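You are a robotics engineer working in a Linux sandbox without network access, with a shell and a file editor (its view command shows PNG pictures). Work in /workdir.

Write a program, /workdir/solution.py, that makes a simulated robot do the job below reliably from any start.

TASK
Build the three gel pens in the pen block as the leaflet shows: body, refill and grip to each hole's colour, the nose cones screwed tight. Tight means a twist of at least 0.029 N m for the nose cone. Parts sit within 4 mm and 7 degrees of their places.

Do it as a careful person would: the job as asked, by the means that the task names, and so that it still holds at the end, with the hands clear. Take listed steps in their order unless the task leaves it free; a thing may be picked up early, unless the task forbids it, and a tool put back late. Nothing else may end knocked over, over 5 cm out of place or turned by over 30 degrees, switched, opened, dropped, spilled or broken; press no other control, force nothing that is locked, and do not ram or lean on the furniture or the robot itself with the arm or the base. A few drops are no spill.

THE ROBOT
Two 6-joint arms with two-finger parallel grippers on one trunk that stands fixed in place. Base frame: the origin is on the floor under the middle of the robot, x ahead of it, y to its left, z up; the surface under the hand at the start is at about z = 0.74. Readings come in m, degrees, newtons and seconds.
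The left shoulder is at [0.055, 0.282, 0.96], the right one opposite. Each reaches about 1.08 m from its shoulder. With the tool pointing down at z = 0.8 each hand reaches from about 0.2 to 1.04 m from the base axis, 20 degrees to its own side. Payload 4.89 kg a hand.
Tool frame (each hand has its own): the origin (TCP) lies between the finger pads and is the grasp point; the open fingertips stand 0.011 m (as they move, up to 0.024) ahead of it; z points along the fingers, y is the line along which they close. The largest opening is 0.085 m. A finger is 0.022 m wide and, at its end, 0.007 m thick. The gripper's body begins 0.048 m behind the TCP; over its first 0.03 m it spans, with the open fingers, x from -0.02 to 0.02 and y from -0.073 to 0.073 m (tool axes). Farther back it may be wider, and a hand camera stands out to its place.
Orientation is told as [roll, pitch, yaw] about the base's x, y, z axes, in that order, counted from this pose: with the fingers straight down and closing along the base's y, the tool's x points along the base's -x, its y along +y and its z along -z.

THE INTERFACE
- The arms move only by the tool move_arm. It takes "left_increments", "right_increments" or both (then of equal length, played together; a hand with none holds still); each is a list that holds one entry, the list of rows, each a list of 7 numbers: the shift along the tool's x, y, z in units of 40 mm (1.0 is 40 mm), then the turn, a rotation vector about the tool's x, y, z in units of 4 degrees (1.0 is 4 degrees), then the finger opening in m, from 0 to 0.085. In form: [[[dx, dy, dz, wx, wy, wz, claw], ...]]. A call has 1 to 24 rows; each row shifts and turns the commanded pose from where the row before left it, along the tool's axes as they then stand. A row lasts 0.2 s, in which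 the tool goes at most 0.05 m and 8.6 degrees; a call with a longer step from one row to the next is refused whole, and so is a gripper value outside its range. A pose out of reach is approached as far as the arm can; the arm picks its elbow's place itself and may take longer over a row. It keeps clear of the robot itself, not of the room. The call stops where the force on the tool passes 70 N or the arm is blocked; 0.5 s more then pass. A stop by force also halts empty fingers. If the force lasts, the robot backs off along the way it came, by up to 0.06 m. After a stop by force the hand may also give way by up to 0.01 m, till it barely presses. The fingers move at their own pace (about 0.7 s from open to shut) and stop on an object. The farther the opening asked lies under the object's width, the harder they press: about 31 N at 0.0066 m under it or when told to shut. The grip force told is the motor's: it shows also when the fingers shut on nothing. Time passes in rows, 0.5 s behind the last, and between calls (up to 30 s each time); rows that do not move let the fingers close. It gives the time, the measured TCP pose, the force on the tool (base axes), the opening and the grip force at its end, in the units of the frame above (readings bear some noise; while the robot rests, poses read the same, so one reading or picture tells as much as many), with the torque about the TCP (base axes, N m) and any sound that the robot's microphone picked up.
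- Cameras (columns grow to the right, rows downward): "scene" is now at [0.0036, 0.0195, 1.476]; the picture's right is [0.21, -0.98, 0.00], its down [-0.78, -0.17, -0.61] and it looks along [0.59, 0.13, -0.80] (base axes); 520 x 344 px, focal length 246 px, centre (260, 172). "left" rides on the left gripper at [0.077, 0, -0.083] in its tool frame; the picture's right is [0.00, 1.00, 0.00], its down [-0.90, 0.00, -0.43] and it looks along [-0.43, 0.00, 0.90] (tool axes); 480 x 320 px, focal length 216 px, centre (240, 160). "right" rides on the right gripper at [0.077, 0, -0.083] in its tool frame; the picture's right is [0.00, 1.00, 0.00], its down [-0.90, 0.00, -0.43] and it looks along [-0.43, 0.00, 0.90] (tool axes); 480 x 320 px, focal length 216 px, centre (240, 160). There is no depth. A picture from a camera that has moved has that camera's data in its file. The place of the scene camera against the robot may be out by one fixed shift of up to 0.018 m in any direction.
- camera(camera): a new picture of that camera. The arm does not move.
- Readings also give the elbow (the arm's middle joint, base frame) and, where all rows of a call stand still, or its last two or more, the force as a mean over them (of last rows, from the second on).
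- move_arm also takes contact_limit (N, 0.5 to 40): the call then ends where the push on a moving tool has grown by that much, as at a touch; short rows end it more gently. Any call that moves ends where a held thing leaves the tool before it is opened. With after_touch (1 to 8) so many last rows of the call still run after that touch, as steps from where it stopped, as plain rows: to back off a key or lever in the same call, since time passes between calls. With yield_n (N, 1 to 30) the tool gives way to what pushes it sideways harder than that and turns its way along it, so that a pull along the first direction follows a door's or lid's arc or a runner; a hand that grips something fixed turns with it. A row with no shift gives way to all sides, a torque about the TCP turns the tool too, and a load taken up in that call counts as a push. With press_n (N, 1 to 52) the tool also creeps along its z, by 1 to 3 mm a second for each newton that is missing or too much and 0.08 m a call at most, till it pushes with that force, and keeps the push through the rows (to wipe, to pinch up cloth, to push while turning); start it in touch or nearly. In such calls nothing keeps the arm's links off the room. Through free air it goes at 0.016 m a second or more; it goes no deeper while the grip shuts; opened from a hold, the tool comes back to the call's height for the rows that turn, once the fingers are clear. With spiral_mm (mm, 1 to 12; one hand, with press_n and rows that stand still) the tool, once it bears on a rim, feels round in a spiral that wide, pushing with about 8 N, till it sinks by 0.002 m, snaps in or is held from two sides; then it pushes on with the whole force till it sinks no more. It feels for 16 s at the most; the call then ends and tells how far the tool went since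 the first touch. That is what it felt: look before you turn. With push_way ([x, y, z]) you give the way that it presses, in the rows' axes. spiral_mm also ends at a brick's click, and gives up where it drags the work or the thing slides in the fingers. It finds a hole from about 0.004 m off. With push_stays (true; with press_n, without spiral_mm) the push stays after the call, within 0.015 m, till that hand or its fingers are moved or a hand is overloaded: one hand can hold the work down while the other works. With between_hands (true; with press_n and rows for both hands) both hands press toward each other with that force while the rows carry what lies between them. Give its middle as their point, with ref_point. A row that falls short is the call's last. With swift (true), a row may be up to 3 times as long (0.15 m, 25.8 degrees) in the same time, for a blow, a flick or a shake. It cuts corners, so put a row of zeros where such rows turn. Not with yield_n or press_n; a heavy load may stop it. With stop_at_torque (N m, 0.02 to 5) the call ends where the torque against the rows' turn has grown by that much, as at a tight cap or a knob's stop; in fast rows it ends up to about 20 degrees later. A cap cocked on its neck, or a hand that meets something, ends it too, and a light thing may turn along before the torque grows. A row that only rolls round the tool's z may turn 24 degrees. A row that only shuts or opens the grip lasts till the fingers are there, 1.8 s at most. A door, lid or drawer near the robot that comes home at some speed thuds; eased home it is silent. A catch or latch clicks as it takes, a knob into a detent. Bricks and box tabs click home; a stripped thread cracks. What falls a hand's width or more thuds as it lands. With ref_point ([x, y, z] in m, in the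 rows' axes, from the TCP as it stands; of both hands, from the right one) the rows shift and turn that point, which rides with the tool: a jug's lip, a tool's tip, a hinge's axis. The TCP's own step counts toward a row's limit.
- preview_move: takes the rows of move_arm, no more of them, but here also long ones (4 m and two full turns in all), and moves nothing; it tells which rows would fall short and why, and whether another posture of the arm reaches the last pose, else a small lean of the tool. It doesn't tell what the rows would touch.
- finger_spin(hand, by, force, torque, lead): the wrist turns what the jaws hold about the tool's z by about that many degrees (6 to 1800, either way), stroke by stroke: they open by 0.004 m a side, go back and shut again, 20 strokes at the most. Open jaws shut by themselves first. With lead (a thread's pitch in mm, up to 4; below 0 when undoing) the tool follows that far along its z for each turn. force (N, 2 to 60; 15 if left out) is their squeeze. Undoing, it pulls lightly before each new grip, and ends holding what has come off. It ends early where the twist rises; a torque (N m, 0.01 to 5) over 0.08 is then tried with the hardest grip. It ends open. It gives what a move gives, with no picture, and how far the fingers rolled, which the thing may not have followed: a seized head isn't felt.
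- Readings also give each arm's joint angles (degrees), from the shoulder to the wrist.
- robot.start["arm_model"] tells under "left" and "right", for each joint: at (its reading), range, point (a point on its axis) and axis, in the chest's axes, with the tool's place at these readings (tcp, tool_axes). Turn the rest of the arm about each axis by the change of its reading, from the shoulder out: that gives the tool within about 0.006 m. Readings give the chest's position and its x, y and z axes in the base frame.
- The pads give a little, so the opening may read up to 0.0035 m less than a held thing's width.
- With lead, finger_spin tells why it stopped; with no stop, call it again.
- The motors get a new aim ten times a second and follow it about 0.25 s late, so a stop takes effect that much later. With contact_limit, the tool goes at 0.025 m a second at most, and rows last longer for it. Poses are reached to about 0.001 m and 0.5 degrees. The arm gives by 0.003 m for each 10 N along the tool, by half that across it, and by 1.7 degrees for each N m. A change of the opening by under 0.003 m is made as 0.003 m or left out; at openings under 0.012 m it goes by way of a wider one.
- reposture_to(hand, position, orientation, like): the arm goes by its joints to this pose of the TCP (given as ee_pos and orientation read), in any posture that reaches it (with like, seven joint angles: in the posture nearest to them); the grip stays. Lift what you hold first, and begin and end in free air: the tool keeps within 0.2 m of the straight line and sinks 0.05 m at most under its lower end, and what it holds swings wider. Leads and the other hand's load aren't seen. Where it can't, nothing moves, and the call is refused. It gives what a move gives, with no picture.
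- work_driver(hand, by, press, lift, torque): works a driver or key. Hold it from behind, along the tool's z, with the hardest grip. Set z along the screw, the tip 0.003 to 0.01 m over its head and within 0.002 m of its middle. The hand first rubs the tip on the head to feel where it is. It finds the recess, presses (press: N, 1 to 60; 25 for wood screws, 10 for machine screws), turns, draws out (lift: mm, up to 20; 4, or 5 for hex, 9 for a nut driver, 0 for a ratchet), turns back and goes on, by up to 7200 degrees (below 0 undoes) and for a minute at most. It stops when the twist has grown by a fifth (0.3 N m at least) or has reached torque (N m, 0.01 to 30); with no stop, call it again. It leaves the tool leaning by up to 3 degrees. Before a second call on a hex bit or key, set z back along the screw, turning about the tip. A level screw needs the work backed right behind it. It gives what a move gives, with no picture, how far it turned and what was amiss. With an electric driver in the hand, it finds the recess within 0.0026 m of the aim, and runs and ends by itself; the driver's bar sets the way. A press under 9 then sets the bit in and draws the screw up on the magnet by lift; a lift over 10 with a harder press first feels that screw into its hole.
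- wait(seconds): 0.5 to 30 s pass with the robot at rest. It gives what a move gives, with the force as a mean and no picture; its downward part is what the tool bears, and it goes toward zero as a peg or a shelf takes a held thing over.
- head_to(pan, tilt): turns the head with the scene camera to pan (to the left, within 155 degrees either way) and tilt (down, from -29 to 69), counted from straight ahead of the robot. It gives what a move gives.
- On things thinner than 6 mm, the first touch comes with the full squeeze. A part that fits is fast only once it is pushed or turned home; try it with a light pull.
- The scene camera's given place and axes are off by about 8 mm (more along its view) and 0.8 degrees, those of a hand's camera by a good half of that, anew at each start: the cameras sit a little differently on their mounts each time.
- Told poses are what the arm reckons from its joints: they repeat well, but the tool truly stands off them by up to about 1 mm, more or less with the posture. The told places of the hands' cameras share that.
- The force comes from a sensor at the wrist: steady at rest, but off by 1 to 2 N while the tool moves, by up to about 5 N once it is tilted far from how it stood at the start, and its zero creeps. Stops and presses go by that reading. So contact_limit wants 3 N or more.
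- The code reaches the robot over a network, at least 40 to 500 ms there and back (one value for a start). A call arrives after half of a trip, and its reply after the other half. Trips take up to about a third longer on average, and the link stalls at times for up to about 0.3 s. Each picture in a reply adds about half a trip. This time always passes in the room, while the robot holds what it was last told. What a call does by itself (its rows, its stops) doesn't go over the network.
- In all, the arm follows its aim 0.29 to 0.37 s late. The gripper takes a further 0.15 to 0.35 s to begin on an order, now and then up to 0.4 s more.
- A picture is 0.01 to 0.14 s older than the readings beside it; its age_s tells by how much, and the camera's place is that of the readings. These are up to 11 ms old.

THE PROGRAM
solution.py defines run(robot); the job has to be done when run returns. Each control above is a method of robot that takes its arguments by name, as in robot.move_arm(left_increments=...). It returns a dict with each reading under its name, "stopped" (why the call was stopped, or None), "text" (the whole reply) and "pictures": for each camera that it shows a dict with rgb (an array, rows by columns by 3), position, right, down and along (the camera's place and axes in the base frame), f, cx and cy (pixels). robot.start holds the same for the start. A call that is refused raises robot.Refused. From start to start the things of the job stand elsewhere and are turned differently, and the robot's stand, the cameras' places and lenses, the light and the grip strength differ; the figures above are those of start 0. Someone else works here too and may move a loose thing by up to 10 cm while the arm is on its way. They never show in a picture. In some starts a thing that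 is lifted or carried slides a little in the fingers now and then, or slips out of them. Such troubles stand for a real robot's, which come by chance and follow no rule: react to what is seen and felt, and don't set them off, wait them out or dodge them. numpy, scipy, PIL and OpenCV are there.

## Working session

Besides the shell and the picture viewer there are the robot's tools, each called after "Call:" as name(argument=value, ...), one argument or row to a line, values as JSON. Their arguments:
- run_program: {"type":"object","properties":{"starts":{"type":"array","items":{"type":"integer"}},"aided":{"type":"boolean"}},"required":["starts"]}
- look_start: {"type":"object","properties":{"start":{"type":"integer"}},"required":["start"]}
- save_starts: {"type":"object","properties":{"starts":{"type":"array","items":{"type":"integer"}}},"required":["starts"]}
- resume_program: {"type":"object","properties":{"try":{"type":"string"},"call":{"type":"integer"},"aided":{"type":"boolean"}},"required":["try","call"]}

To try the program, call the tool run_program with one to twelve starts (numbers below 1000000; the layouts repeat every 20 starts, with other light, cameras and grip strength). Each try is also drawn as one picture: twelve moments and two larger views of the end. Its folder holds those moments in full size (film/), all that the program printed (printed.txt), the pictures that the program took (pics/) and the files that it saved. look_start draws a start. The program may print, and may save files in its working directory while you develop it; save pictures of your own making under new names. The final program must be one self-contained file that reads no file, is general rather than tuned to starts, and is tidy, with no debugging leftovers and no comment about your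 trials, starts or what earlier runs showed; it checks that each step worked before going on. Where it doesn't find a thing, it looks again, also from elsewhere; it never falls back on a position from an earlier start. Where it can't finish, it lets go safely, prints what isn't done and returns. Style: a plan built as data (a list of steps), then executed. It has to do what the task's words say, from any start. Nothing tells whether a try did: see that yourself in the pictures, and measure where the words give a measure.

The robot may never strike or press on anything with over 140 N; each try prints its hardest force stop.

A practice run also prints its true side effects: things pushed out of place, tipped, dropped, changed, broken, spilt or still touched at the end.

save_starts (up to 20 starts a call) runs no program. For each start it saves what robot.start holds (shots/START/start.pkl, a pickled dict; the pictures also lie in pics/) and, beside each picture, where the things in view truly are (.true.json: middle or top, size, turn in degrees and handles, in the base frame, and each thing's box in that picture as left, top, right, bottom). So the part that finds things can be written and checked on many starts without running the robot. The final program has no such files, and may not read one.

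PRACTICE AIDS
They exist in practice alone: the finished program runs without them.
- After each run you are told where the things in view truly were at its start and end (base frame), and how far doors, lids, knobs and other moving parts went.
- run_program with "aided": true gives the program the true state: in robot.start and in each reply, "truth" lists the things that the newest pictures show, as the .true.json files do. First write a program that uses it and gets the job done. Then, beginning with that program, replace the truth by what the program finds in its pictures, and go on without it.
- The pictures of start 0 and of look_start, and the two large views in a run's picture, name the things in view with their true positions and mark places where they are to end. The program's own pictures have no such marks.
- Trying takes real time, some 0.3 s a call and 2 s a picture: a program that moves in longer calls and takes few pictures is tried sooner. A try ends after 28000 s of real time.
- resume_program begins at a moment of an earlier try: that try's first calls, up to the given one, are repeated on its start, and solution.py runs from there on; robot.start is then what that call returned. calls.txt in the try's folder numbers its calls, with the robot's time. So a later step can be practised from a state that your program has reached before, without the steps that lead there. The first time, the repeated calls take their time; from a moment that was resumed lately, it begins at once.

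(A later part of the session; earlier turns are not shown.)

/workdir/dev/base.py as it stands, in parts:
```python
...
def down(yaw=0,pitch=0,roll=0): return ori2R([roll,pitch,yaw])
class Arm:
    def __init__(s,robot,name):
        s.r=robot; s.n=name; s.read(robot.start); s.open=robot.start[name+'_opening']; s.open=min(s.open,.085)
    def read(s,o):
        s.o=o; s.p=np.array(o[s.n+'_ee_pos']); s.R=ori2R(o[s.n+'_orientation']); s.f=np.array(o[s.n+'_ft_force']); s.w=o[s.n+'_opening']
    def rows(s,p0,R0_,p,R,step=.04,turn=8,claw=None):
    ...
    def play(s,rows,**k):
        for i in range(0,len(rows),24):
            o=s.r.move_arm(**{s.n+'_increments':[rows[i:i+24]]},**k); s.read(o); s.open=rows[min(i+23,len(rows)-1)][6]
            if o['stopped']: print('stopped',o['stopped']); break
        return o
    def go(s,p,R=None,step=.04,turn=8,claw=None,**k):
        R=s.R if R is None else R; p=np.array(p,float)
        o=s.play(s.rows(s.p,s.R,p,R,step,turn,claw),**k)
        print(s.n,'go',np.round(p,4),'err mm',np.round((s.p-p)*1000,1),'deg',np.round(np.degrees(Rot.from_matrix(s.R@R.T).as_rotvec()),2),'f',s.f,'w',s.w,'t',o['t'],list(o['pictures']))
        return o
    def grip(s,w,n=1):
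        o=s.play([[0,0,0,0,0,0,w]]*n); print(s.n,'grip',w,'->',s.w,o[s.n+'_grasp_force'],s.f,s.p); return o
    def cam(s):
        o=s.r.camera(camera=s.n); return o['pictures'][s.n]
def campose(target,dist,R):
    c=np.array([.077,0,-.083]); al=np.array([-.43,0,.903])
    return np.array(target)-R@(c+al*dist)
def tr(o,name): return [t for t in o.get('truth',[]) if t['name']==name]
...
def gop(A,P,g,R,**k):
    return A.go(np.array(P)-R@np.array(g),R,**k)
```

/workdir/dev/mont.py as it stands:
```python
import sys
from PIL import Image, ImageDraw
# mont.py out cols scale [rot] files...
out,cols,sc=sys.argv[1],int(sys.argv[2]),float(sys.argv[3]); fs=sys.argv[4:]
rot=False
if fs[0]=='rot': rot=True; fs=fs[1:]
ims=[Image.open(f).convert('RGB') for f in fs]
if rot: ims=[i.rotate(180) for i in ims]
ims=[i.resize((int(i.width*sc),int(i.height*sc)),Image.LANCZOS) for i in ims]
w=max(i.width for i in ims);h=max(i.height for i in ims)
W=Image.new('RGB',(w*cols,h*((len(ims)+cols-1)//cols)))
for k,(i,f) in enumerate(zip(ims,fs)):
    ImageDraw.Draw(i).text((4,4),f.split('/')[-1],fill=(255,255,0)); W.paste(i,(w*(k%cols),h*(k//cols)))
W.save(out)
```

```bash
cd /workdir; D=$(ls -d runs/* | tail -1); echo $D; cut -c1-160 $D/printed.txt | head -42; ls $D/pics/*.png; tail -1 $D/calls.txt
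```

```text
runs/004_start0
right go [ 0.4 -0.2  0.9] err mm [-0.1  0.   0.4] deg [0.1 0.  0. ] f [0.1 0.5 0. ] w 0.0851 t 2.0 []
rel (0, 0, 0) -> [0.2 0.1 0. ] [ 0.3997 -0.1999  0.9004] [0.1, 0.1, 0.0] 2.9
rel (0, 0, 0) -> [-0.  -0.   0.1] [ 0.3997 -0.1999  0.9003] [0.1, 0.1, 0.0] 3.9
rel (0.2, 0, 0) -> [0. 0. 0.] [ 0.3997 -0.1999  0.9003] [0.1, 0.1, 0.0] 4.8
rel (0.2, 0, 0) -> [0. 0. 0.] [ 0.3997 -0.1999  0.9003] [0.1, 0.1, 0.0] 5.8
rel (0.2, 0, 0) -> [0. 0. 0.] [ 0.3997 -0.1999  0.9003] [0.1, 0.1, 0.0] 6.8
rel (0.2, 0, 0) -> [0. 0. 0.] [ 0.3997 -0.1999  0.9003] [0.1, 0.1, 0.0] 7.7
rel (-0.2, 0, 0) -> [0. 0. 0.] [ 0.3997 -0.1999  0.9003] [0.1, 0.1, 0.0] 8.7
rel (-0.2, 0, 0) -> [0. 0. 0.] [ 0.3997 -0.1999  0.9003] [0.1, 0.1, 0.0] 9.6
rel (-0.2, 0, 0) -> [0. 0. 0.] [ 0.3997 -0.1999  0.9003] [0.1, 0.1, 0.0] 10.6
rel (-0.2, 0, 0) -> [0. 0. 0.] [ 0.3997 -0.1999  0.9003] [0.1, 0.1, 0.0] 11.6
rel (0, 0.5, 0) -> [0. 0. 0.] [ 0.3997 -0.1999  0.9003] [0.1, 0.1, 0.0] 12.5
rel (0, 0.5, 0) -> [-0.8  1.5 -0.1] [ 0.4005 -0.1984  0.9004] [0.1, 0.1, 0.0] 13.5
rel (0, -0.5, 0) -> [ 0.8 -1.2 -0. ] [ 0.3997 -0.1996  0.9004] [0.1, 0.1, 0.0] 14.4
rel (0, -0.5, 0) -> [-0.3  0.4  0. ] [ 0.4    -0.1992  0.9004] [0.1, 0.1, 0.0] 15.4
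rel (0, 0, 1) -> [-0.1  0.1  1.3] [ 0.4001 -0.1991  0.8991] [0.1, 0.1, 0.0] 16.3
rel (0, 0, 1) -> [ 0.1 -0.2  0.8] [ 0.4    -0.1993  0.8983] [0.1, 0.1, 0.0] 17.3
rel (0, 0, -1) -> [ 0.  -0.1 -1.1] [ 0.4    -0.1994  0.8994] [0.1, 0.1, 0.0] 18.2
rel (0, 0, -1) -> [-0.1  0.  -0.7] [ 0.4001 -0.1994  0.9001] [0.1, 0.1, 0.0] 19.2
rel (0, 0, 10) -> [0.1 0.1 9.7] [ 0.4    -0.1993  0.8904] [0.1, 0.1, 0.0] 20.2
rel (0, 0, -10) -> [ 0.2  0.  -9.6] [ 0.3998 -0.1993  0.9   ] [0.1, 0.1, 0.0] 21.1
rel (0, 0, 10) -> [-0.2  0.1 10.1] [ 0.4    -0.1992  0.8899] [0.1, 0.1, 0.0] 22.1
rel (0, 0, -10) -> [  0.1  -0.2 -10.6] [ 0.3999 -0.1994  0.9005] [0.1, 0.1, 0.0] 23.0
rel (0, 0, 0) -> [-0.1  0.  -0. ] [ 0.4    -0.1994  0.9005] [0.1, 0.1, 0.0] 24.0
[0.3999, -0.1994, 0.9005]
right go [ 0.4  -0.2   0.88] err mm [ 0.  -0.3  0.3] deg [ 0.1  0.1 -0. ] f [0.2 0.5 0.2] w 0.0851 t 26.5 []
right go [ 0.4  -0.2   0.88] err mm [ 0.1 -0.3 -0.8] deg [-0.4 -0.1 -0. ] f [-0.2  0.   0.3] w 0.0851 t 27.5 []
right go [ 0.4  -0.2   0.88] err mm [ 0.2 -0.6  0.2] deg [0.1 0.  0. ] f [-0.4  0.3  0.1] w 0.0851 t 28.4 []
right go [ 0.4  -0.2   0.88] err mm [-0.1  0.5  0.1] deg [0.1 0.  0. ] f [ 0.2  0.4 -0.1] w 0.0851 t 29.4 []
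right go [ 0.42 -0.15  0.93] err mm [0.  0.5 0.3] deg [-0.15 -0.13  0.2 ] f [ 0.   0.2 -0.2] w 0.0851 t 31.4 []
right go [0.4684 0.005  0.936 ] err mm [ 0.3  0.  -0.1] deg [ 0.    0.09 -0.15] f [-0.3  0.1 -1. ] w 0.0851 t 33.8 []
left go [0.48 0.33 0.95] err mm [-0.5  0.   0.3] deg [-0.03  0.1   0.  ] f [-0.2 -0.1  0.2] w 0.0296 t 36.4 []
left go [0.4992 0.3501 0.8377] err mm [ 1.4 -0.8 -0.5] deg [-0.03 -0.23  0.09] f [ 0.9  1.1 -1.3] w 0.0296 t 38.5 []
left go [0.4992 0.3501 0.7777] err mm [-0.7  0.6 -0.2] deg [-0.18  0.24 -0.22] f [ 1.2  1.2 -1.4] w 0.0296 t 40.5 []
left grip 0.0 -> 0.0111 30.6 [ 1.2  1.3 -1.5] [0.4985 0.3507 0.7774]
left go [0.4992 0.3501 0.9277] err mm [-0.7 -0.2 -0.4] deg [0.19 0.06 0.1 ] f [ 0.8  1.2 -2.7] w 0.0111 t 44.4 []
left go [0.4684 0.111  0.9185] err mm [-0.2  0.2  0.5] deg [ 0.02 -0.14  0.1 ] f [ 0.2  0.1 -0.8] w 0.0111 t 46.7 []
left go [0.4574 0.115  0.8747] err mm [0.2 0.  0.2] deg [-0.1   0.14 -0.24] f [ 2.7 -1.2  1.7] w 0.0111 t 48.7 []
left go [0.4574 0.115  0.8697] err mm [ 0.3 -0.3 -0.2] deg [-0.03  0.12  0.33] f [ 2.6 -1.2  1.3] w 0.0111 t 49.7 []
   truth gel pen body [0.537, 0.38, 0.766] -162.0 90 [0.76, 0.772]
   truth gel pen body [0.58, 0.393, 0.766] -162.0 90 [0.76, 0.772]
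   truth gel pen body [0.469, 0.111, 0.853] -21.0 0 [0.787, 0.919]
runs/004_start0/pics/000_left.png
runs/004_start0/pics/000_right.png
runs/004_start0/pics/000_scene.png
runs/004_start0/pics/048_left.png
runs/004_start0/pics/049_right.png
runs/004_start0/pics/060_right.png
50 60.8 s camera
```

```bash
cd /workdir; python3 - <<'EOF'
s=open('dev/base.py').read()
s=s.replace("s.open=min(s.open,.085)","s.open=min(s.open,.085); s.cp=s.p.copy(); s.cR=s.R.copy()\n        if robot.start[name+'_grasp_force']>5: s.open=0.")
s=s.replace("o=s.play(s.rows(s.p,s.R,p,R,step,turn,claw),**k)","o=s.play(s.rows(s.cp,s.cR,p,R,step,turn,claw),**k)\n        if o['stopped'] or 'press_n' in k:\n            d=p-s.cp; d=d/max(np.linalg.norm(d),1e-9); s.cp=s.p.copy() if 'press_n' in k else s.cp+d*(d@(s.p-s.cp))\n        else: s.cp=p.copy(); s.cR=R.copy()")
s=s.replace("R=s.R if R is None else R","R=s.cR if R is None else R")
s=s.replace("'f',s.f,'w',s.w,'t',o['t'],list(o['pictures']))","'f',s.f,'w',s.w)")
s=s.replace("print('stopped',o['stopped']); break","print('stopped',o['stopped'][:110]); break")
s+='''
def extra(o):
    import re
    for l in o['text'].split('\\n'):
        if not re.match(r'(t:|left_|right_|chest|head pan|left joints|right joints)',l): print('   TEXT',l)
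def near(o,name,p):
    t=min(tr(o,name),key=lambda t:np.linalg.norm(np.array(t['centre'])-p)); print('   truth',name,t['centre'],t['yaw'],t['tilt'],t['foot_top_z']); return t
'''
open('dev/base.py','w').write(s)
EOF
cat > dev/e4.py <<'EOF'
def run(robot):
    L=Arm(robot,'left'); Rr=Arm(robot,'right')
    up=np.array([0,0,1.])
    blk=np.array([.489,.162,.782]); u=np.array([np.cos(np.radians(-112)),np.sin(np.radians(-112)),0])
    hole=blk+.055*u
    L.grip(.03); L.go(L.p-L.R[:,2]*.06,step=.02)
    o=robot.camera(camera='right'); near(o,'gel pen body',hole)
    R=down(-70,-50); L.go([.45,.25,.95],down(-50,-45),claw=.085); L.go(campose(hole+[0,0,.105],.235,R),R)
    def obs(*names):
        o=robot.camera(camera='left')
        for n in names: near(o,n,hole+[0,0,.08])
    obs('gel pen body')
    Rr.go([.5,-.1,.97],down(),claw=.025)
    Rr.go([.605,-.104,.91],down()); Rr.cam(); Rr.go([.605,-.104,.855],step=.01); Rr.grip(0); Rr.cam()
    Rr.go([.605,-.104,1.0],step=.02)
    Rr.go([hole[0],hole[1],1.0]); Rr.go([hole[0],hole[1],.992],step=.004); Rr.cam(); obs('gel refill')
    for z in (.985,.975,.95,.93,.912):
        o=Rr.go([hole[0],hole[1],z],step=.003,contact_limit=4)
        if o['stopped']: break
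    obs('gel refill','gel pen body')
    o=Rr.grip(.025); extra(o); Rr.go([hole[0],hole[1],.95],step=.01); Rr.cam(); obs('gel refill','gel pen body')
    # grip
    Rr.go([.574,-.059,.95],claw=.028); Rr.go([.574,-.059,.88],down(-90)) 
EOF
sed -i '$ d' dev/e4.py; cat dev/base.py dev/e4.py > solution.py; cat > dev/last.sh <<'EOF'
D=$(ls -d /workdir/runs/* | tail -1); echo $D
EOF
```

```text
(no output)
```

Call:
resume_program(
  try="004_start0",
  call=50,
  aided=true,
)

```text
start 0: the program ran to its end; ended at 95 s after 27 calls; force stops 0; side effects: none; picture: runs/005_start0/film.png
truly, at the start (base frame, m): pen block middle [0.489, 0.162, 0.761], turned -112.0 degrees; gel pen body middle [0.537, 0.38, 0.766], turned -162.0 degrees; gel refill middle [0.608, -0.149, 0.808], turned 94.0 degrees; pen grip middle [0.603, -0.022, 0.754], turned 124.0 degrees; gel pen body middle [0.58, 0.393, 0.766], turned -162.0 degrees; gel refill middle [0.601, -0.059, 0.808], turned 94.0 degrees; pen grip middle [0.574, -0.059, 0.764], turned 90.0 degrees; gel pen body middle [0.494, 0.366, 0.766], turned -162.0 degrees; gel refill middle [0.605, -0.104, 0.808], turned 94.0 degrees; pen grip middle [0.559, -0.199, 0.746], turned -11.0 degrees; nose cone middle [0.526, -0.037, 0.755], turned 128.0 degrees; nose cone middle [0.53, -0.111, 0.755], turned -178.0 degrees; nose cone middle [0.573, -0.124, 0.755], turned -53.0 degrees; pen rest middle [0.536, 0.38, 0.752], turned -72.0 degrees; gel pen leaflet middle [0.78, 0.237, 0.873], turned -101.0 degrees; pen parts board middle [0.555, -0.108, 0.76], turned -86.0 degrees
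truly, at the end (base frame, m): pen block middle [0.489, 0.162, 0.761], turned -112.0 degrees; gel pen body middle [0.537, 0.38, 0.766], turned -162.0 degrees; gel refill middle [0.608, -0.149, 0.808], turned 94.0 degrees; pen grip middle [0.603, -0.022, 0.754], turned 124.0 degrees; gel pen body middle [0.58, 0.393, 0.766], turned -162.0 degrees; gel refill middle [0.601, -0.059, 0.808], turned 94.0 degrees; pen grip middle [0.574, -0.059, 0.764], turned 90.0 degrees; gel pen body middle [0.468, 0.111, 0.818], turned -22.0 degrees; gel refill middle [0.468, 0.111, 0.843], turned 116.0 degrees; pen grip middle [0.559, -0.199, 0.746], turned -11.0 degrees; nose cone middle [0.526, -0.037, 0.755], turned 128.0 degrees; nose cone middle [0.53, -0.111, 0.755], turned -178.0 degrees; nose cone middle [0.573, -0.124, 0.755], turned -53.0 degrees; pen rest middle [0.536, 0.38, 0.752], turned -72.0 degrees; pen parts board middle [0.555, -0.108, 0.76], turned -86.0 degrees; gel pen leaflet middle [0.78, 0.237, 0.873], turned -101.0 degrees
left grip 0.03 -> 0.0303 0.0 [ 2.  -1.   1.4] [0.4586 0.1142 0.8345]
left go [0.4185 0.1287 0.8767] err mm [ 0.8 -1.3 -1.1] deg [ 0.09 -0.57 -0.02] f [ 2.2 -1.4  0.8] w 0.0303
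   truth gel pen body [0.468, 0.111, 0.818] -22.0 0 [0.752, 0.884]
left go [0.45 0.25 0.95] err mm [ 0.4 -0.6 -0.9] deg [-0.12 -0.64 -0.27] f [ 1.6 -1.9  1.3] w 0.0851
left go [0.4293 0.2185 0.9516] err mm [ 0.7 -0.6 -0.7] deg [-0.25 -0.5  -0.04] f [ 1.9 -2.3  1.6] w 0.0851
   truth gel pen body [0.468, 0.111, 0.818] -22.0 0 [0.752, 0.884]
right go [ 0.5  -0.1   0.97] err mm [-0.4 -0.1  0.4] deg [0.3 0.  0. ] f [-0.1  0.6  0. ] w 0.0252
right go [ 0.605 -0.104  0.91 ] err mm [0.  0.1 0.3] deg [0.2 0.1 0.1] f [-0.4  0.4  0. ] w 0.0252
right go [ 0.605 -0.104  0.855] err mm [0.  0.  0.1] deg [0.2 0.  0.1] f [0.1 0.  0.5] w 0.0252
right grip 0 -> 0.0056 28.5 [0.  0.1 0.3] [ 0.6049 -0.104   0.8551]
right go [ 0.605 -0.104  1.   ] err mm [-0.4  0.1 -0.4] deg [0.2 0.1 0.1] f [-0.4  0.1 -0.5] w 0.0056
right go [0.4684 0.111  1.    ] err mm [-0.4 -0.6 -0.2] deg [0.2 0.1 0.1] f [-0.1  0.1  0.3] w 0.0056
right go [0.4684 0.111  0.992 ] err mm [-0.4 -0.8  0. ] deg [0.2 0.1 0.1] f [0.2 0.1 0.4] w 0.0056
   truth gel refill [0.468, 0.111, 0.945] 118.0 0 [0.89, 1.001]
right go [0.4684 0.111  0.985 ] err mm [-0.5 -0.6  0. ] deg [0.2 0.1 0.1] f [0.1 0.4 0.2] w 0.0056
right go [0.4684 0.111  0.975 ] err mm [-0.3 -0.4  0. ] deg [0.2 0.1 0.1] f [0.5 0.5 0.1] w 0.0056
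right go [0.4684 0.111  0.95  ] err mm [ 0.1 -0.4 -0.5] deg [0.2 0.1 0.1] f [-0.4  0.5  0.1] w 0.0056
right go [0.4684 0.111  0.93  ] err mm [ 0.1 -0.4 -1. ] deg [0.2 0.1 0.1] f [0.4 0.3 0.4] w 0.0056
right go [0.4684 0.111  0.912 ] err mm [ 0.2 -0.4 -0.8] deg [0.2 0.1 0.1] f [ 0.  -0.1  0.3] w 0.0056
   truth gel refill [0.468, 0.111, 0.865] 118.0 0 [0.809, 0.92]
   truth gel pen body [0.468, 0.111, 0.818] -22.0 0 [0.752, 0.884]
right grip 0.025 -> 0.0248 0.1 [-0.1  0.1  0. ] [0.4685 0.1106 0.9111]
right go [0.4684 0.111  0.95  ] err mm [ 0.1 -0.6 -1.1] deg [0.2 0.1 0.1] f [-0.5  0.2 -0.2] w 0.0248
   truth gel refill [0.468, 0.111, 0.843] 116.0 0 [0.788, 0.899]
   truth gel pen body [0.468, 0.111, 0.818] -22.0 0 [0.752, 0.884]
```

```bash
cd /workdir; D=$(sh dev/last.sh); echo $D; cut -c1-160 $D/printed.txt | head -12; ls $D/pics/*.png; tail -1 $D/calls.txt; python3 dev/mont.py view/a.png 3 1.3 $(ls $D/pics/*.png | tail -9)
```

```text
/workdir/runs/005_start0
left grip 0.03 -> 0.0303 0.0 [ 2.  -1.   1.4] [0.4586 0.1142 0.8345]
left go [0.4185 0.1287 0.8767] err mm [ 0.8 -1.3 -1.1] deg [ 0.09 -0.57 -0.02] f [ 2.2 -1.4  0.8] w 0.0303
   truth gel pen body [0.468, 0.111, 0.818] -22.0 0 [0.752, 0.884]
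left go [0.45 0.25 0.95] err mm [ 0.4 -0.6 -0.9] deg [-0.12 -0.64 -0.27] f [ 1.6 -1.9  1.3] w 0.0851
left go [0.4293 0.2185 0.9516] err mm [ 0.7 -0.6 -0.7] deg [-0.25 -0.5  -0.04] f [ 1.9 -2.3  1.6] w 0.0851
   truth gel pen body [0.468, 0.111, 0.818] -22.0 0 [0.752, 0.884]
right go [ 0.5  -0.1   0.97] err mm [-0.4 -0.1  0.4] deg [0.3 0.  0. ] f [-0.1  0.6  0. ] w 0.0252
right go [ 0.605 -0.104  0.91 ] err mm [0.  0.1 0.3] deg [0.2 0.1 0.1] f [-0.4  0.4  0. ] w 0.0252
right go [ 0.605 -0.104  0.855] err mm [0.  0.  0.1] deg [0.2 0.  0.1] f [0.1 0.  0.5] w 0.0252
right grip 0 -> 0.0056 28.5 [0.  0.1 0.3] [ 0.6049 -0.104   0.8551]
right go [ 0.605 -0.104  1.   ] err mm [-0.4  0.1 -0.4] deg [0.2 0.1 0.1] f [-0.4  0.1 -0.5] w 0.0056
right go [0.4684 0.111  1.    ] err mm [-0.4 -0.6 -0.2] deg [0.2 0.1 0.1] f [-0.1  0.1  0.3] w 0.0056
/workdir/runs/005_start0/pics/061_right.png
/workdir/runs/005_start0/pics/065_right.png
/workdir/runs/005_start0/pics/068_left.png
/workdir/runs/005_start0/pics/072_right.png
/workdir/runs/005_start0/pics/076_right.png
/workdir/runs/005_start0/pics/081_right.png
/workdir/runs/005_start0/pics/082_left.png
/workdir/runs/005_start0/pics/089_left.png
/workdir/runs/005_start0/pics/093_right.png
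/workdir/runs/005_start0/pics/094_left.png
77 94.7 s camera
```

View /workdir/view/a.png

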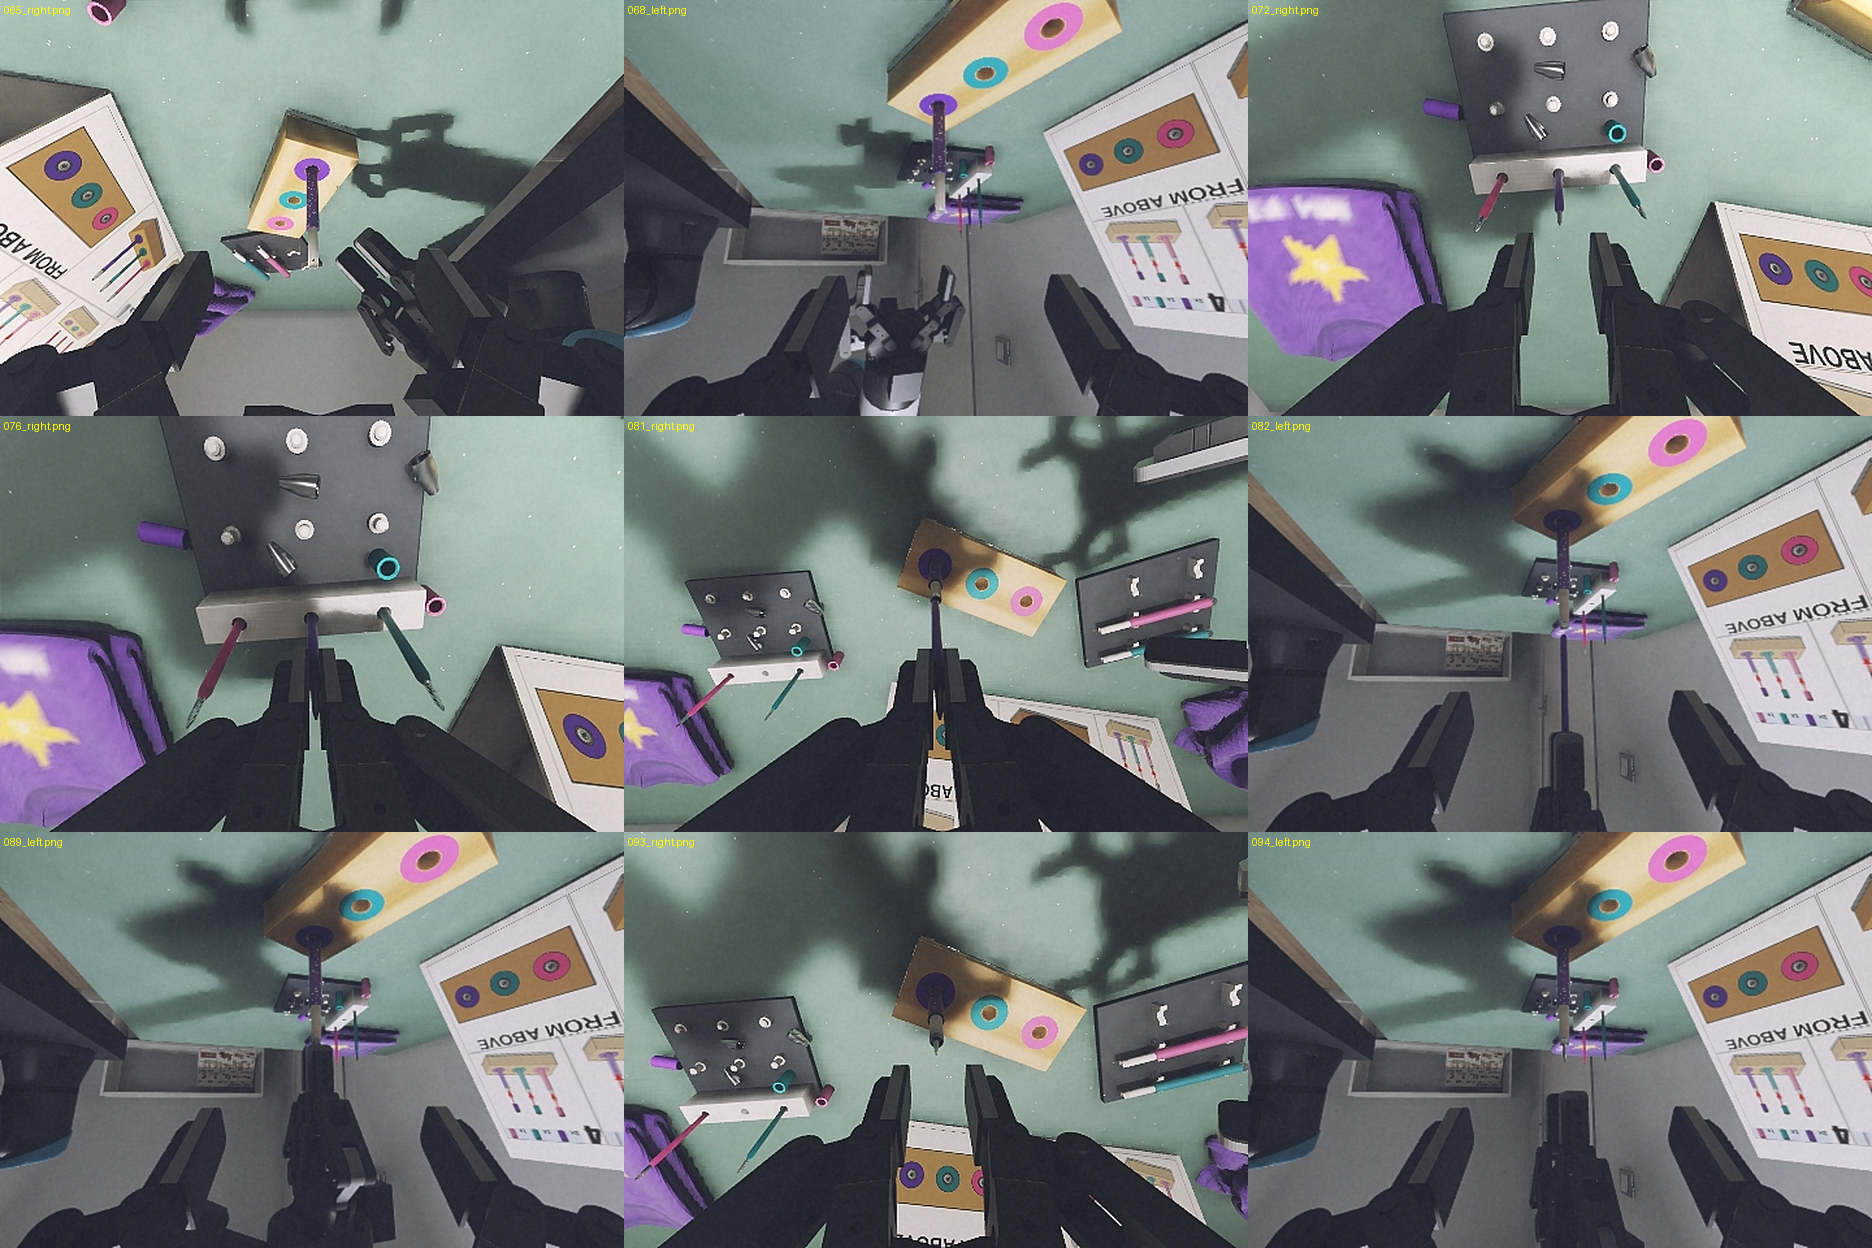

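```bash
cd /workdir; cat > dev/e5.py <<'EOF'
def run(robot):
    L=Arm(robot,'left'); Rr=Arm(robot,'right')
    up=np.array([0,0,1.])
    blk=np.array([.489,.162,.782]); u=np.array([np.cos(np.radians(-112)),np.sin(np.radians(-112)),0])
    hole=blk+.055*u; hx,hy=hole[:2]
    def obs(*names):
        o=robot.camera(camera='left')
        for n in names: near(o,n,hole+[0,0,.08])
    Rr.go([.601,-.059,.95],down(),claw=.025); Rr.go([.601,-.059,.855],step=.01); Rr.grip(0); Rr.go([.601,-.059,.9]); Rr.go([.605,-.104,.9]); Rr.go([.605,-.104,.858],step=.004,contact_limit=4); Rr.grip(.025); Rr.go([.605,-.104,.93])
    Rr.go([.574,-.059,.93],claw=.028); Rr.go([.574,-.059,.793],step=.01); Rr.grip(0.009); Rr.cam()
    Rr.go([.574,-.059,.96],step=.02); Rr.go([hx,hy,.96]); Rr.go([hx,hy,.935],step=.01); Rr.cam(); obs('pen grip')
    for z in np.arange(.93,.885,-.004):
        o=Rr.go([hx,hy,z],step=.002,contact_limit=20); extra(o)
        if o['stopped']: break
    obs('pen grip','gel pen body')
    Rr.grip(.028); Rr.go([hx,hy,.95]); obs('pen grip','gel pen body'); Rr.cam()
    c=np.array([.526,-.037,.7555]); g=[-.003,0,.0235]
    Rr.go([.526,-.037,.95]); R=down(38,45); gop(Rr,c+.1*up,g,R); gop(Rr,c+.03*up,g,R,step=.01); Rr.cam(); gop(Rr,c,g,R,step=.003,contact_limit=4); Rr.grip(0.009); Rr.cam()
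    gop(Rr,c+.18*up,g,R,step=.02); o=robot.camera(camera='right'); near(o,'nose cone',Rr.p)
    P=np.array([.42,-.2,.751]); gop(Rr,P+.18*up,g,down(0,0)); R=down(0,-32); gop(Rr,P+.03*up,g,R); o=robot.camera(camera='right'); near(o,'nose cone',Rr.p)
    gop(Rr,P-.005*up,g,R,step=.002,contact_limit=3); o=robot.camera(camera='right'); near(o,'nose cone',Rr.p)
    Rr.grip(.028); Rr.go(Rr.p+.04*up); o=robot.camera(camera='right'); near(o,'nose cone',Rr.p)
EOF
cat dev/base.py dev/e5.py > solution.py
```

```text
(no output)
```

Call:
resume_program(
  try="005_start0",
  call=77,
  aided=true,
)

```text
start 0: the program ran to its end; ended at 167 s after 51 calls; force stops 0; side effects: none; picture: runs/006_start0/film.png
truly, at the start (base frame, m): pen block middle [0.489, 0.162, 0.761], turned -112.0 degrees; gel pen body middle [0.537, 0.38, 0.766], turned -162.0 degrees; gel refill middle [0.608, -0.149, 0.808], turned 94.0 degrees; pen grip middle [0.603, -0.022, 0.754], turned 124.0 degrees; gel pen body middle [0.58, 0.393, 0.766], turned -162.0 degrees; gel refill middle [0.601, -0.059, 0.808], turned 94.0 degrees; pen grip middle [0.574, -0.059, 0.764], turned 90.0 degrees; gel pen body middle [0.494, 0.366, 0.766], turned -162.0 degrees; gel refill middle [0.605, -0.104, 0.808], turned 94.0 degrees; pen grip middle [0.559, -0.199, 0.746], turned -11.0 degrees; nose cone middle [0.526, -0.037, 0.755], turned 128.0 degrees; nose cone middle [0.53, -0.111, 0.755], turned -178.0 degrees; nose cone middle [0.573, -0.124, 0.755], turned -53.0 degrees; pen rest middle [0.536, 0.38, 0.752], turned -72.0 degrees; gel pen leaflet middle [0.78, 0.237, 0.873], turned -101.0 degrees; pen parts board middle [0.555, -0.108, 0.76], turned -86.0 degrees
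truly, at the end (base frame, m): pen block middle [0.489, 0.162, 0.761], turned -112.0 degrees; gel pen body middle [0.537, 0.38, 0.766], turned -162.0 degrees; gel refill middle [0.608, -0.149, 0.808], turned 94.0 degrees; pen grip middle [0.603, -0.022, 0.754], turned 124.0 degrees; gel refill middle [0.603, -0.102, 0.808], turned 97.0 degrees; pen grip middle [0.469, 0.111, 0.864], turned 90.0 degrees; gel pen body middle [0.469, 0.111, 0.818], turned -22.0 degrees; gel refill middle [0.468, 0.111, 0.843], turned 100.0 degrees; pen grip middle [0.559, -0.199, 0.746], turned -11.0 degrees; nose cone middle [0.64, 0.145, 0.745], turned 143.0 degrees; nose cone middle [0.53, -0.111, 0.755], turned -178.0 degrees; nose cone middle [0.573, -0.124, 0.755], turned -53.0 degrees; pen parts board middle [0.555, -0.108, 0.76], turned -86.0 degrees; pen rest middle [0.536, 0.38, 0.752], turned -72.0 degrees; folded purple t-shirt middle [0.73, -0.33, 0.771], turned -89.0 degrees; folded purple t-shirt middle [0.74, -0.326, 0.75], turned -91.0 degrees
m [ 0.2 -0.   1.3] deg [-0.2 -0.   0.1] f [-0.1  0.3  0.4] w 0.0133
right go [0.4684 0.111  0.906 ] err mm [ 0.5 -0.   1.6] deg [-0.2 -0.   0.1] f [-0.2 -0.3  0.4] w 0.0133
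right go [0.4684 0.111  0.902 ] err mm [0.4 0.1 1.6] deg [-0.2 -0.   0.1] f [0.  0.2 0.2] w 0.0133
right go [0.4684 0.111  0.898 ] err mm [ 0.4 -0.   1.8] deg [-0.2 -0.   0.1] f [0.  0.5 0.6] w 0.0133
right go [0.4684 0.111  0.894 ] err mm [ 0.4 -0.1  1.5] deg [-0.2 -0.   0.1] f [0.2 0.3 0.5] w 0.0133
right go [0.4684 0.111  0.89  ] err mm [0.8 0.5 4.3] deg [-0.1 -0.   0.1] f [-0.4  0.1  6.3] w 0.0133
right go [0.4684 0.111  0.886 ] err mm [1.2 0.8 8.1] deg [ 0.  -0.1  0.1] f [-0.2  0.3 12.7] w 0.0133
   truth pen grip [0.47, 0.112, 0.864] 90.0 0 [0.85, 0.878]
   truth gel pen body [0.469, 0.112, 0.818] -22.0 1 [0.752, 0.884]
right grip 0.028 -> 0.0285 0.1 [0.  0.4 0.3] [0.4696 0.1118 0.8944]
right go [0.4684 0.111  0.95  ] err mm [ 0.1 -0.2  1.4] deg [ 0.  -0.2  0.1] f [ 0.   0.2 -0.6] w 0.0285
   truth pen grip [0.469, 0.111, 0.864] 90.0 0 [0.85, 0.878]
   truth gel pen body [0.469, 0.111, 0.818] -22.0 0 [0.752, 0.884]
right go [ 0.526 -0.037  0.95 ] err mm [-0.1 -0.2  2.1] deg [ 0.2 -0.2  0.1] f [-0.3 -0.2  0.1] w 0.0285
right go [ 0.5374 -0.0281  0.8742] err mm [ 0.1 -0.2  2.5] deg [-0.05 -0.29 -0.09] f [-0.5 -0.6 -0.7] w 0.0285
right go [ 0.5374 -0.0281  0.8042] err mm [-0.1 -0.5  1.9] deg [-0.16 -0.25 -0.12] f [-0.4 -0.1 -0.8] w 0.0285
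right go [ 0.5374 -0.0281  0.7742] err mm [ 0.1 -0.4  2.8] deg [-0.11 -0.21 -0.19] f [-0.7 -0.5 -1.4] w 0.0285
right grip 0.009 -> 0.01 2.1 [-0.3  0.1 -0.2] [ 0.5375 -0.0284  0.7773]
right go [ 0.5374 -0.0281  0.9542] err mm [-0.1 -0.4  2.4] deg [-0.05 -0.29 -0.19] f [-0.8 -0.1 -1.6] w 0.0096
   truth nose cone [0.526, -0.037, 0.935] 125.0 103 [0.926, 0.944]
right go [ 0.417  -0.2     0.9545] err mm [-0.5  0.1  2.4] deg [-0.1  0.  -0.2] f [ 0.2  0.  -0.2] w 0.0092
right go [ 0.405  -0.2     0.7993] err mm [ 0.7 -0.2  2.3] deg [-0.17  0.2   0.09] f [0.9 1.1 2.3] w 0.0092
   truth nose cone [0.53, -0.111, 0.755] -178.0 103 [0.744, 0.766]
right go [ 0.405  -0.2     0.7643] err mm [-0.  -0.3  3.3] deg [-0.17 -0.    0.19] f [0.9 0.7 1.8] w 0.0092
   truth nose cone [0.53, -0.111, 0.755] -178.0 103 [0.744, 0.766]
right grip 0.028 -> 0.0281 0.2 [0.6 1.1 2.1] [ 0.4049 -0.2002  0.7676]
right go [ 0.4049 -0.2002  0.8076] err mm [-0.8 -0.2  2.9] deg [-0.17 -0.   -0.11] f [0.6 0.3 1.2] w 0.0281
   truth nose cone [0.53, -0.111, 0.755] -178.0 103 [0.744, 0.766]
```

```bash
cd /workdir; D=$(sh dev/last.sh); echo $D; cut -c1-160 $D/printed.txt | head -14; tail -1 $D/calls.txt; python3 dev/mont.py view/a.png 3 1.3 $(ls $D/pics/*.png | tail -12)
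```

```text
/workdir/runs/006_start0
right go [ 0.601 -0.059  0.95 ] err mm [-0.3 -0.6  1.1] deg [0.  0.  0.1] f [-0.1  0.2 -0.3] w 0.0248
right go [ 0.601 -0.059  0.855] err mm [-0.1 -0.3  0.9] deg [-0.1 -0.   0.1] f [-0.3  0.4  0.4] w 0.0248
right grip 0 -> 0.0056 28.4 [-0.1  0.2  0.4] [ 0.6009 -0.0593  0.8558]
right go [ 0.601 -0.059  0.9  ] err mm [ 0.1 -0.2  1.4] deg [-0.1 -0.   0.1] f [-0.1  0.8 -0.7] w 0.0056
right go [ 0.605 -0.104  0.9  ] err mm [-0.3  0.6  0.8] deg [-0.1 -0.   0.1] f [ 0.3  0.1 -0.2] w 0.0056
right go [ 0.605 -0.104  0.858] err mm [-0.1 -0.6  1.6] deg [-0.1 -0.   0.1] f [-0.2  0.2 -0.5] w 0.0056
right grip 0.025 -> 0.0248 0.1 [ 0.   0.4 -0.2] [ 0.6049 -0.1046  0.8595]
right go [ 0.605 -0.104  0.93 ] err mm [-0.5 -0.6  1.1] deg [-0.1 -0.1  0.1] f [-0.2 -0.1 -0.4] w 0.0248
right go [ 0.574 -0.059  0.93 ] err mm [-0.1 -0.5  1.4] deg [-0.1 -0.   0.1] f [ 0.2  0.1 -0.2] w 0.0281
right go [ 0.574 -0.059  0.793] err mm [ 0.  -0.3  1.3] deg [-0.1 -0.   0.1] f [-0.2 -0.3  0. ] w 0.0281
right grip 0.009 -> 0.0089 7.9 [-0.9 -0.5  3.1] [ 0.574  -0.0594  0.7946]
right go [ 0.574 -0.059  0.96 ] err mm [-0.2 -0.1  1.7] deg [-0.1 -0.1  0.1] f [-0.4  0.3 -0.3] w 0.0089
right go [0.4684 0.111  0.96  ] err mm [-0.3 -0.2  0.5] deg [-0.3 -0.   0.1] f [-0.4  0.2  0.3] w 0.0089
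right go [0.4684 0.111  0.935 ] err mm [-0.2 -0.   0.7] deg [-0.2 -0.   0.1] f [-0.1  0.   0.2] w 0.0126
128 166.6 s camera
```

View /workdir/view/a.png

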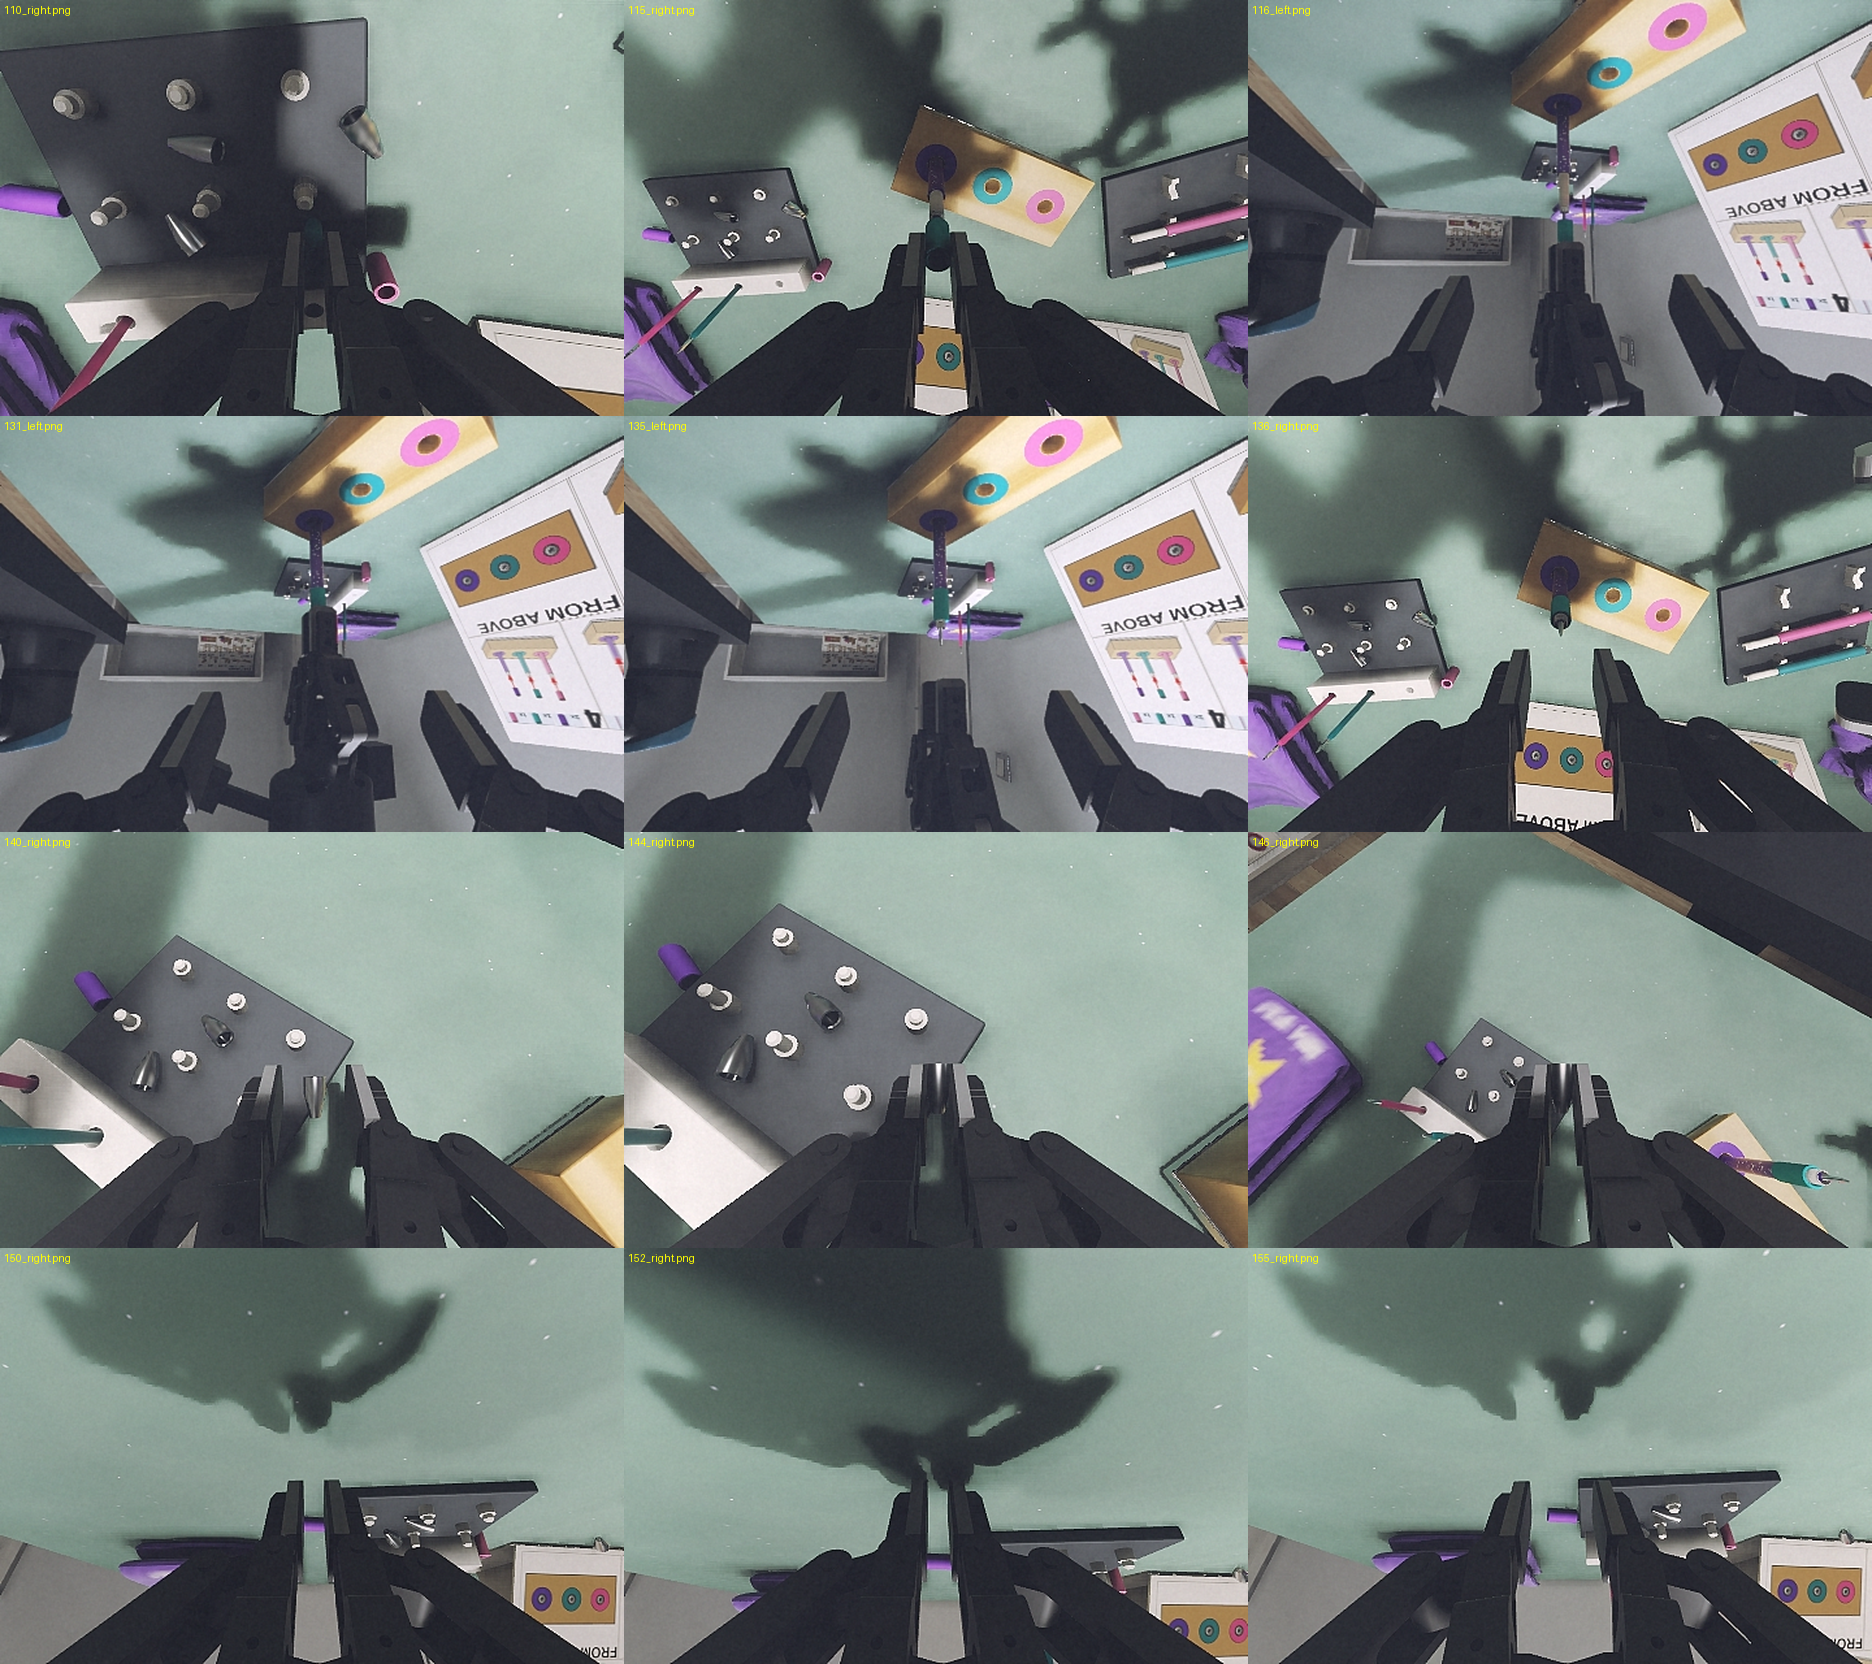

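```bash
cd /workdir; python3 - <<'EOF'
s=open('dev/base.py').read()
s=s.replace("else: s.cp=p.copy(); s.cR=R.copy()","else:\n            s.cp=p.copy(); s.cR=R.copy()\n            if 'contact_limit' not in k: s.cp+=.5*(s.p-p); s.cR=Rot.from_rotvec(.5*Rot.from_matrix(s.R@R.T).as_rotvec()).as_matrix()@R")
s=s.replace("    def grip(s","    def sync(s,o): s.read(o); s.cp=s.p.copy(); s.cR=s.R.copy(); s.open=min(.085,s.w)\n    def grip(s")
open('dev/base.py','w').write(s)
EOF
sed -n 106,118p runs/006_start0/calls.txt
cat > dev/e6.py <<'EOF'
def run(robot):
    L=Arm(robot,'left'); Rr=Arm(robot,'right')
    up=np.array([0,0,1.])
    blk=np.array([.489,.162,.782]); u=np.array([np.cos(np.radians(-112)),np.sin(np.radians(-112)),0])
    hole=blk+.055*u; hx,hy=hole[:2]
    def obs(*names):
        o=robot.camera(camera='left')
        for n in names: near(o,n,hole+[0,0,.08])
    def own(n='nose cone'):
        o=robot.camera(camera='right'); return near(o,n,Rr.p)
    c=np.array([.526,-.037,.7555]); g=[-.0045,0,.0225]; h=np.array([.79,.62,0])
    c=c-.004*h
    Rr.go([.526,-.037,.95]); R=down(38,45); gop(Rr,c+.1*up,g,R); gop(Rr,c+.02*up,g,R,step=.01); gop(Rr,c,g,R,step=.003,contact_limit=4); Rr.grip(0.0); own()
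    gop(Rr,c+.18*up,g,R,step=.02); own()
    P=np.array([.42,-.2,.747]); gop(Rr,P+.18*up,g,down(0,0)); R=down(0,-32); gop(Rr,P+.03*up,g,R); own()
    gop(Rr,P-.005*up,g,R,step=.002,contact_limit=3); own()
    Rr.grip(.028); Rr.go(Rr.p+.04*up); t=own()
EOF
cat dev/base.py dev/e6.py > solution.py
```

```text
106 138.5 s move_arm
107 138.5 s camera
108 140.8 s move_arm
109 141.9 s move_arm
110 142.0 s camera
111 142.1 s camera
112 143.7 s move_arm
113 146.0 s move_arm
114 148.2 s move_arm
115 148.2 s camera
116 151.2 s move_arm
117 152.6 s move_arm
118 152.7 s camera
```

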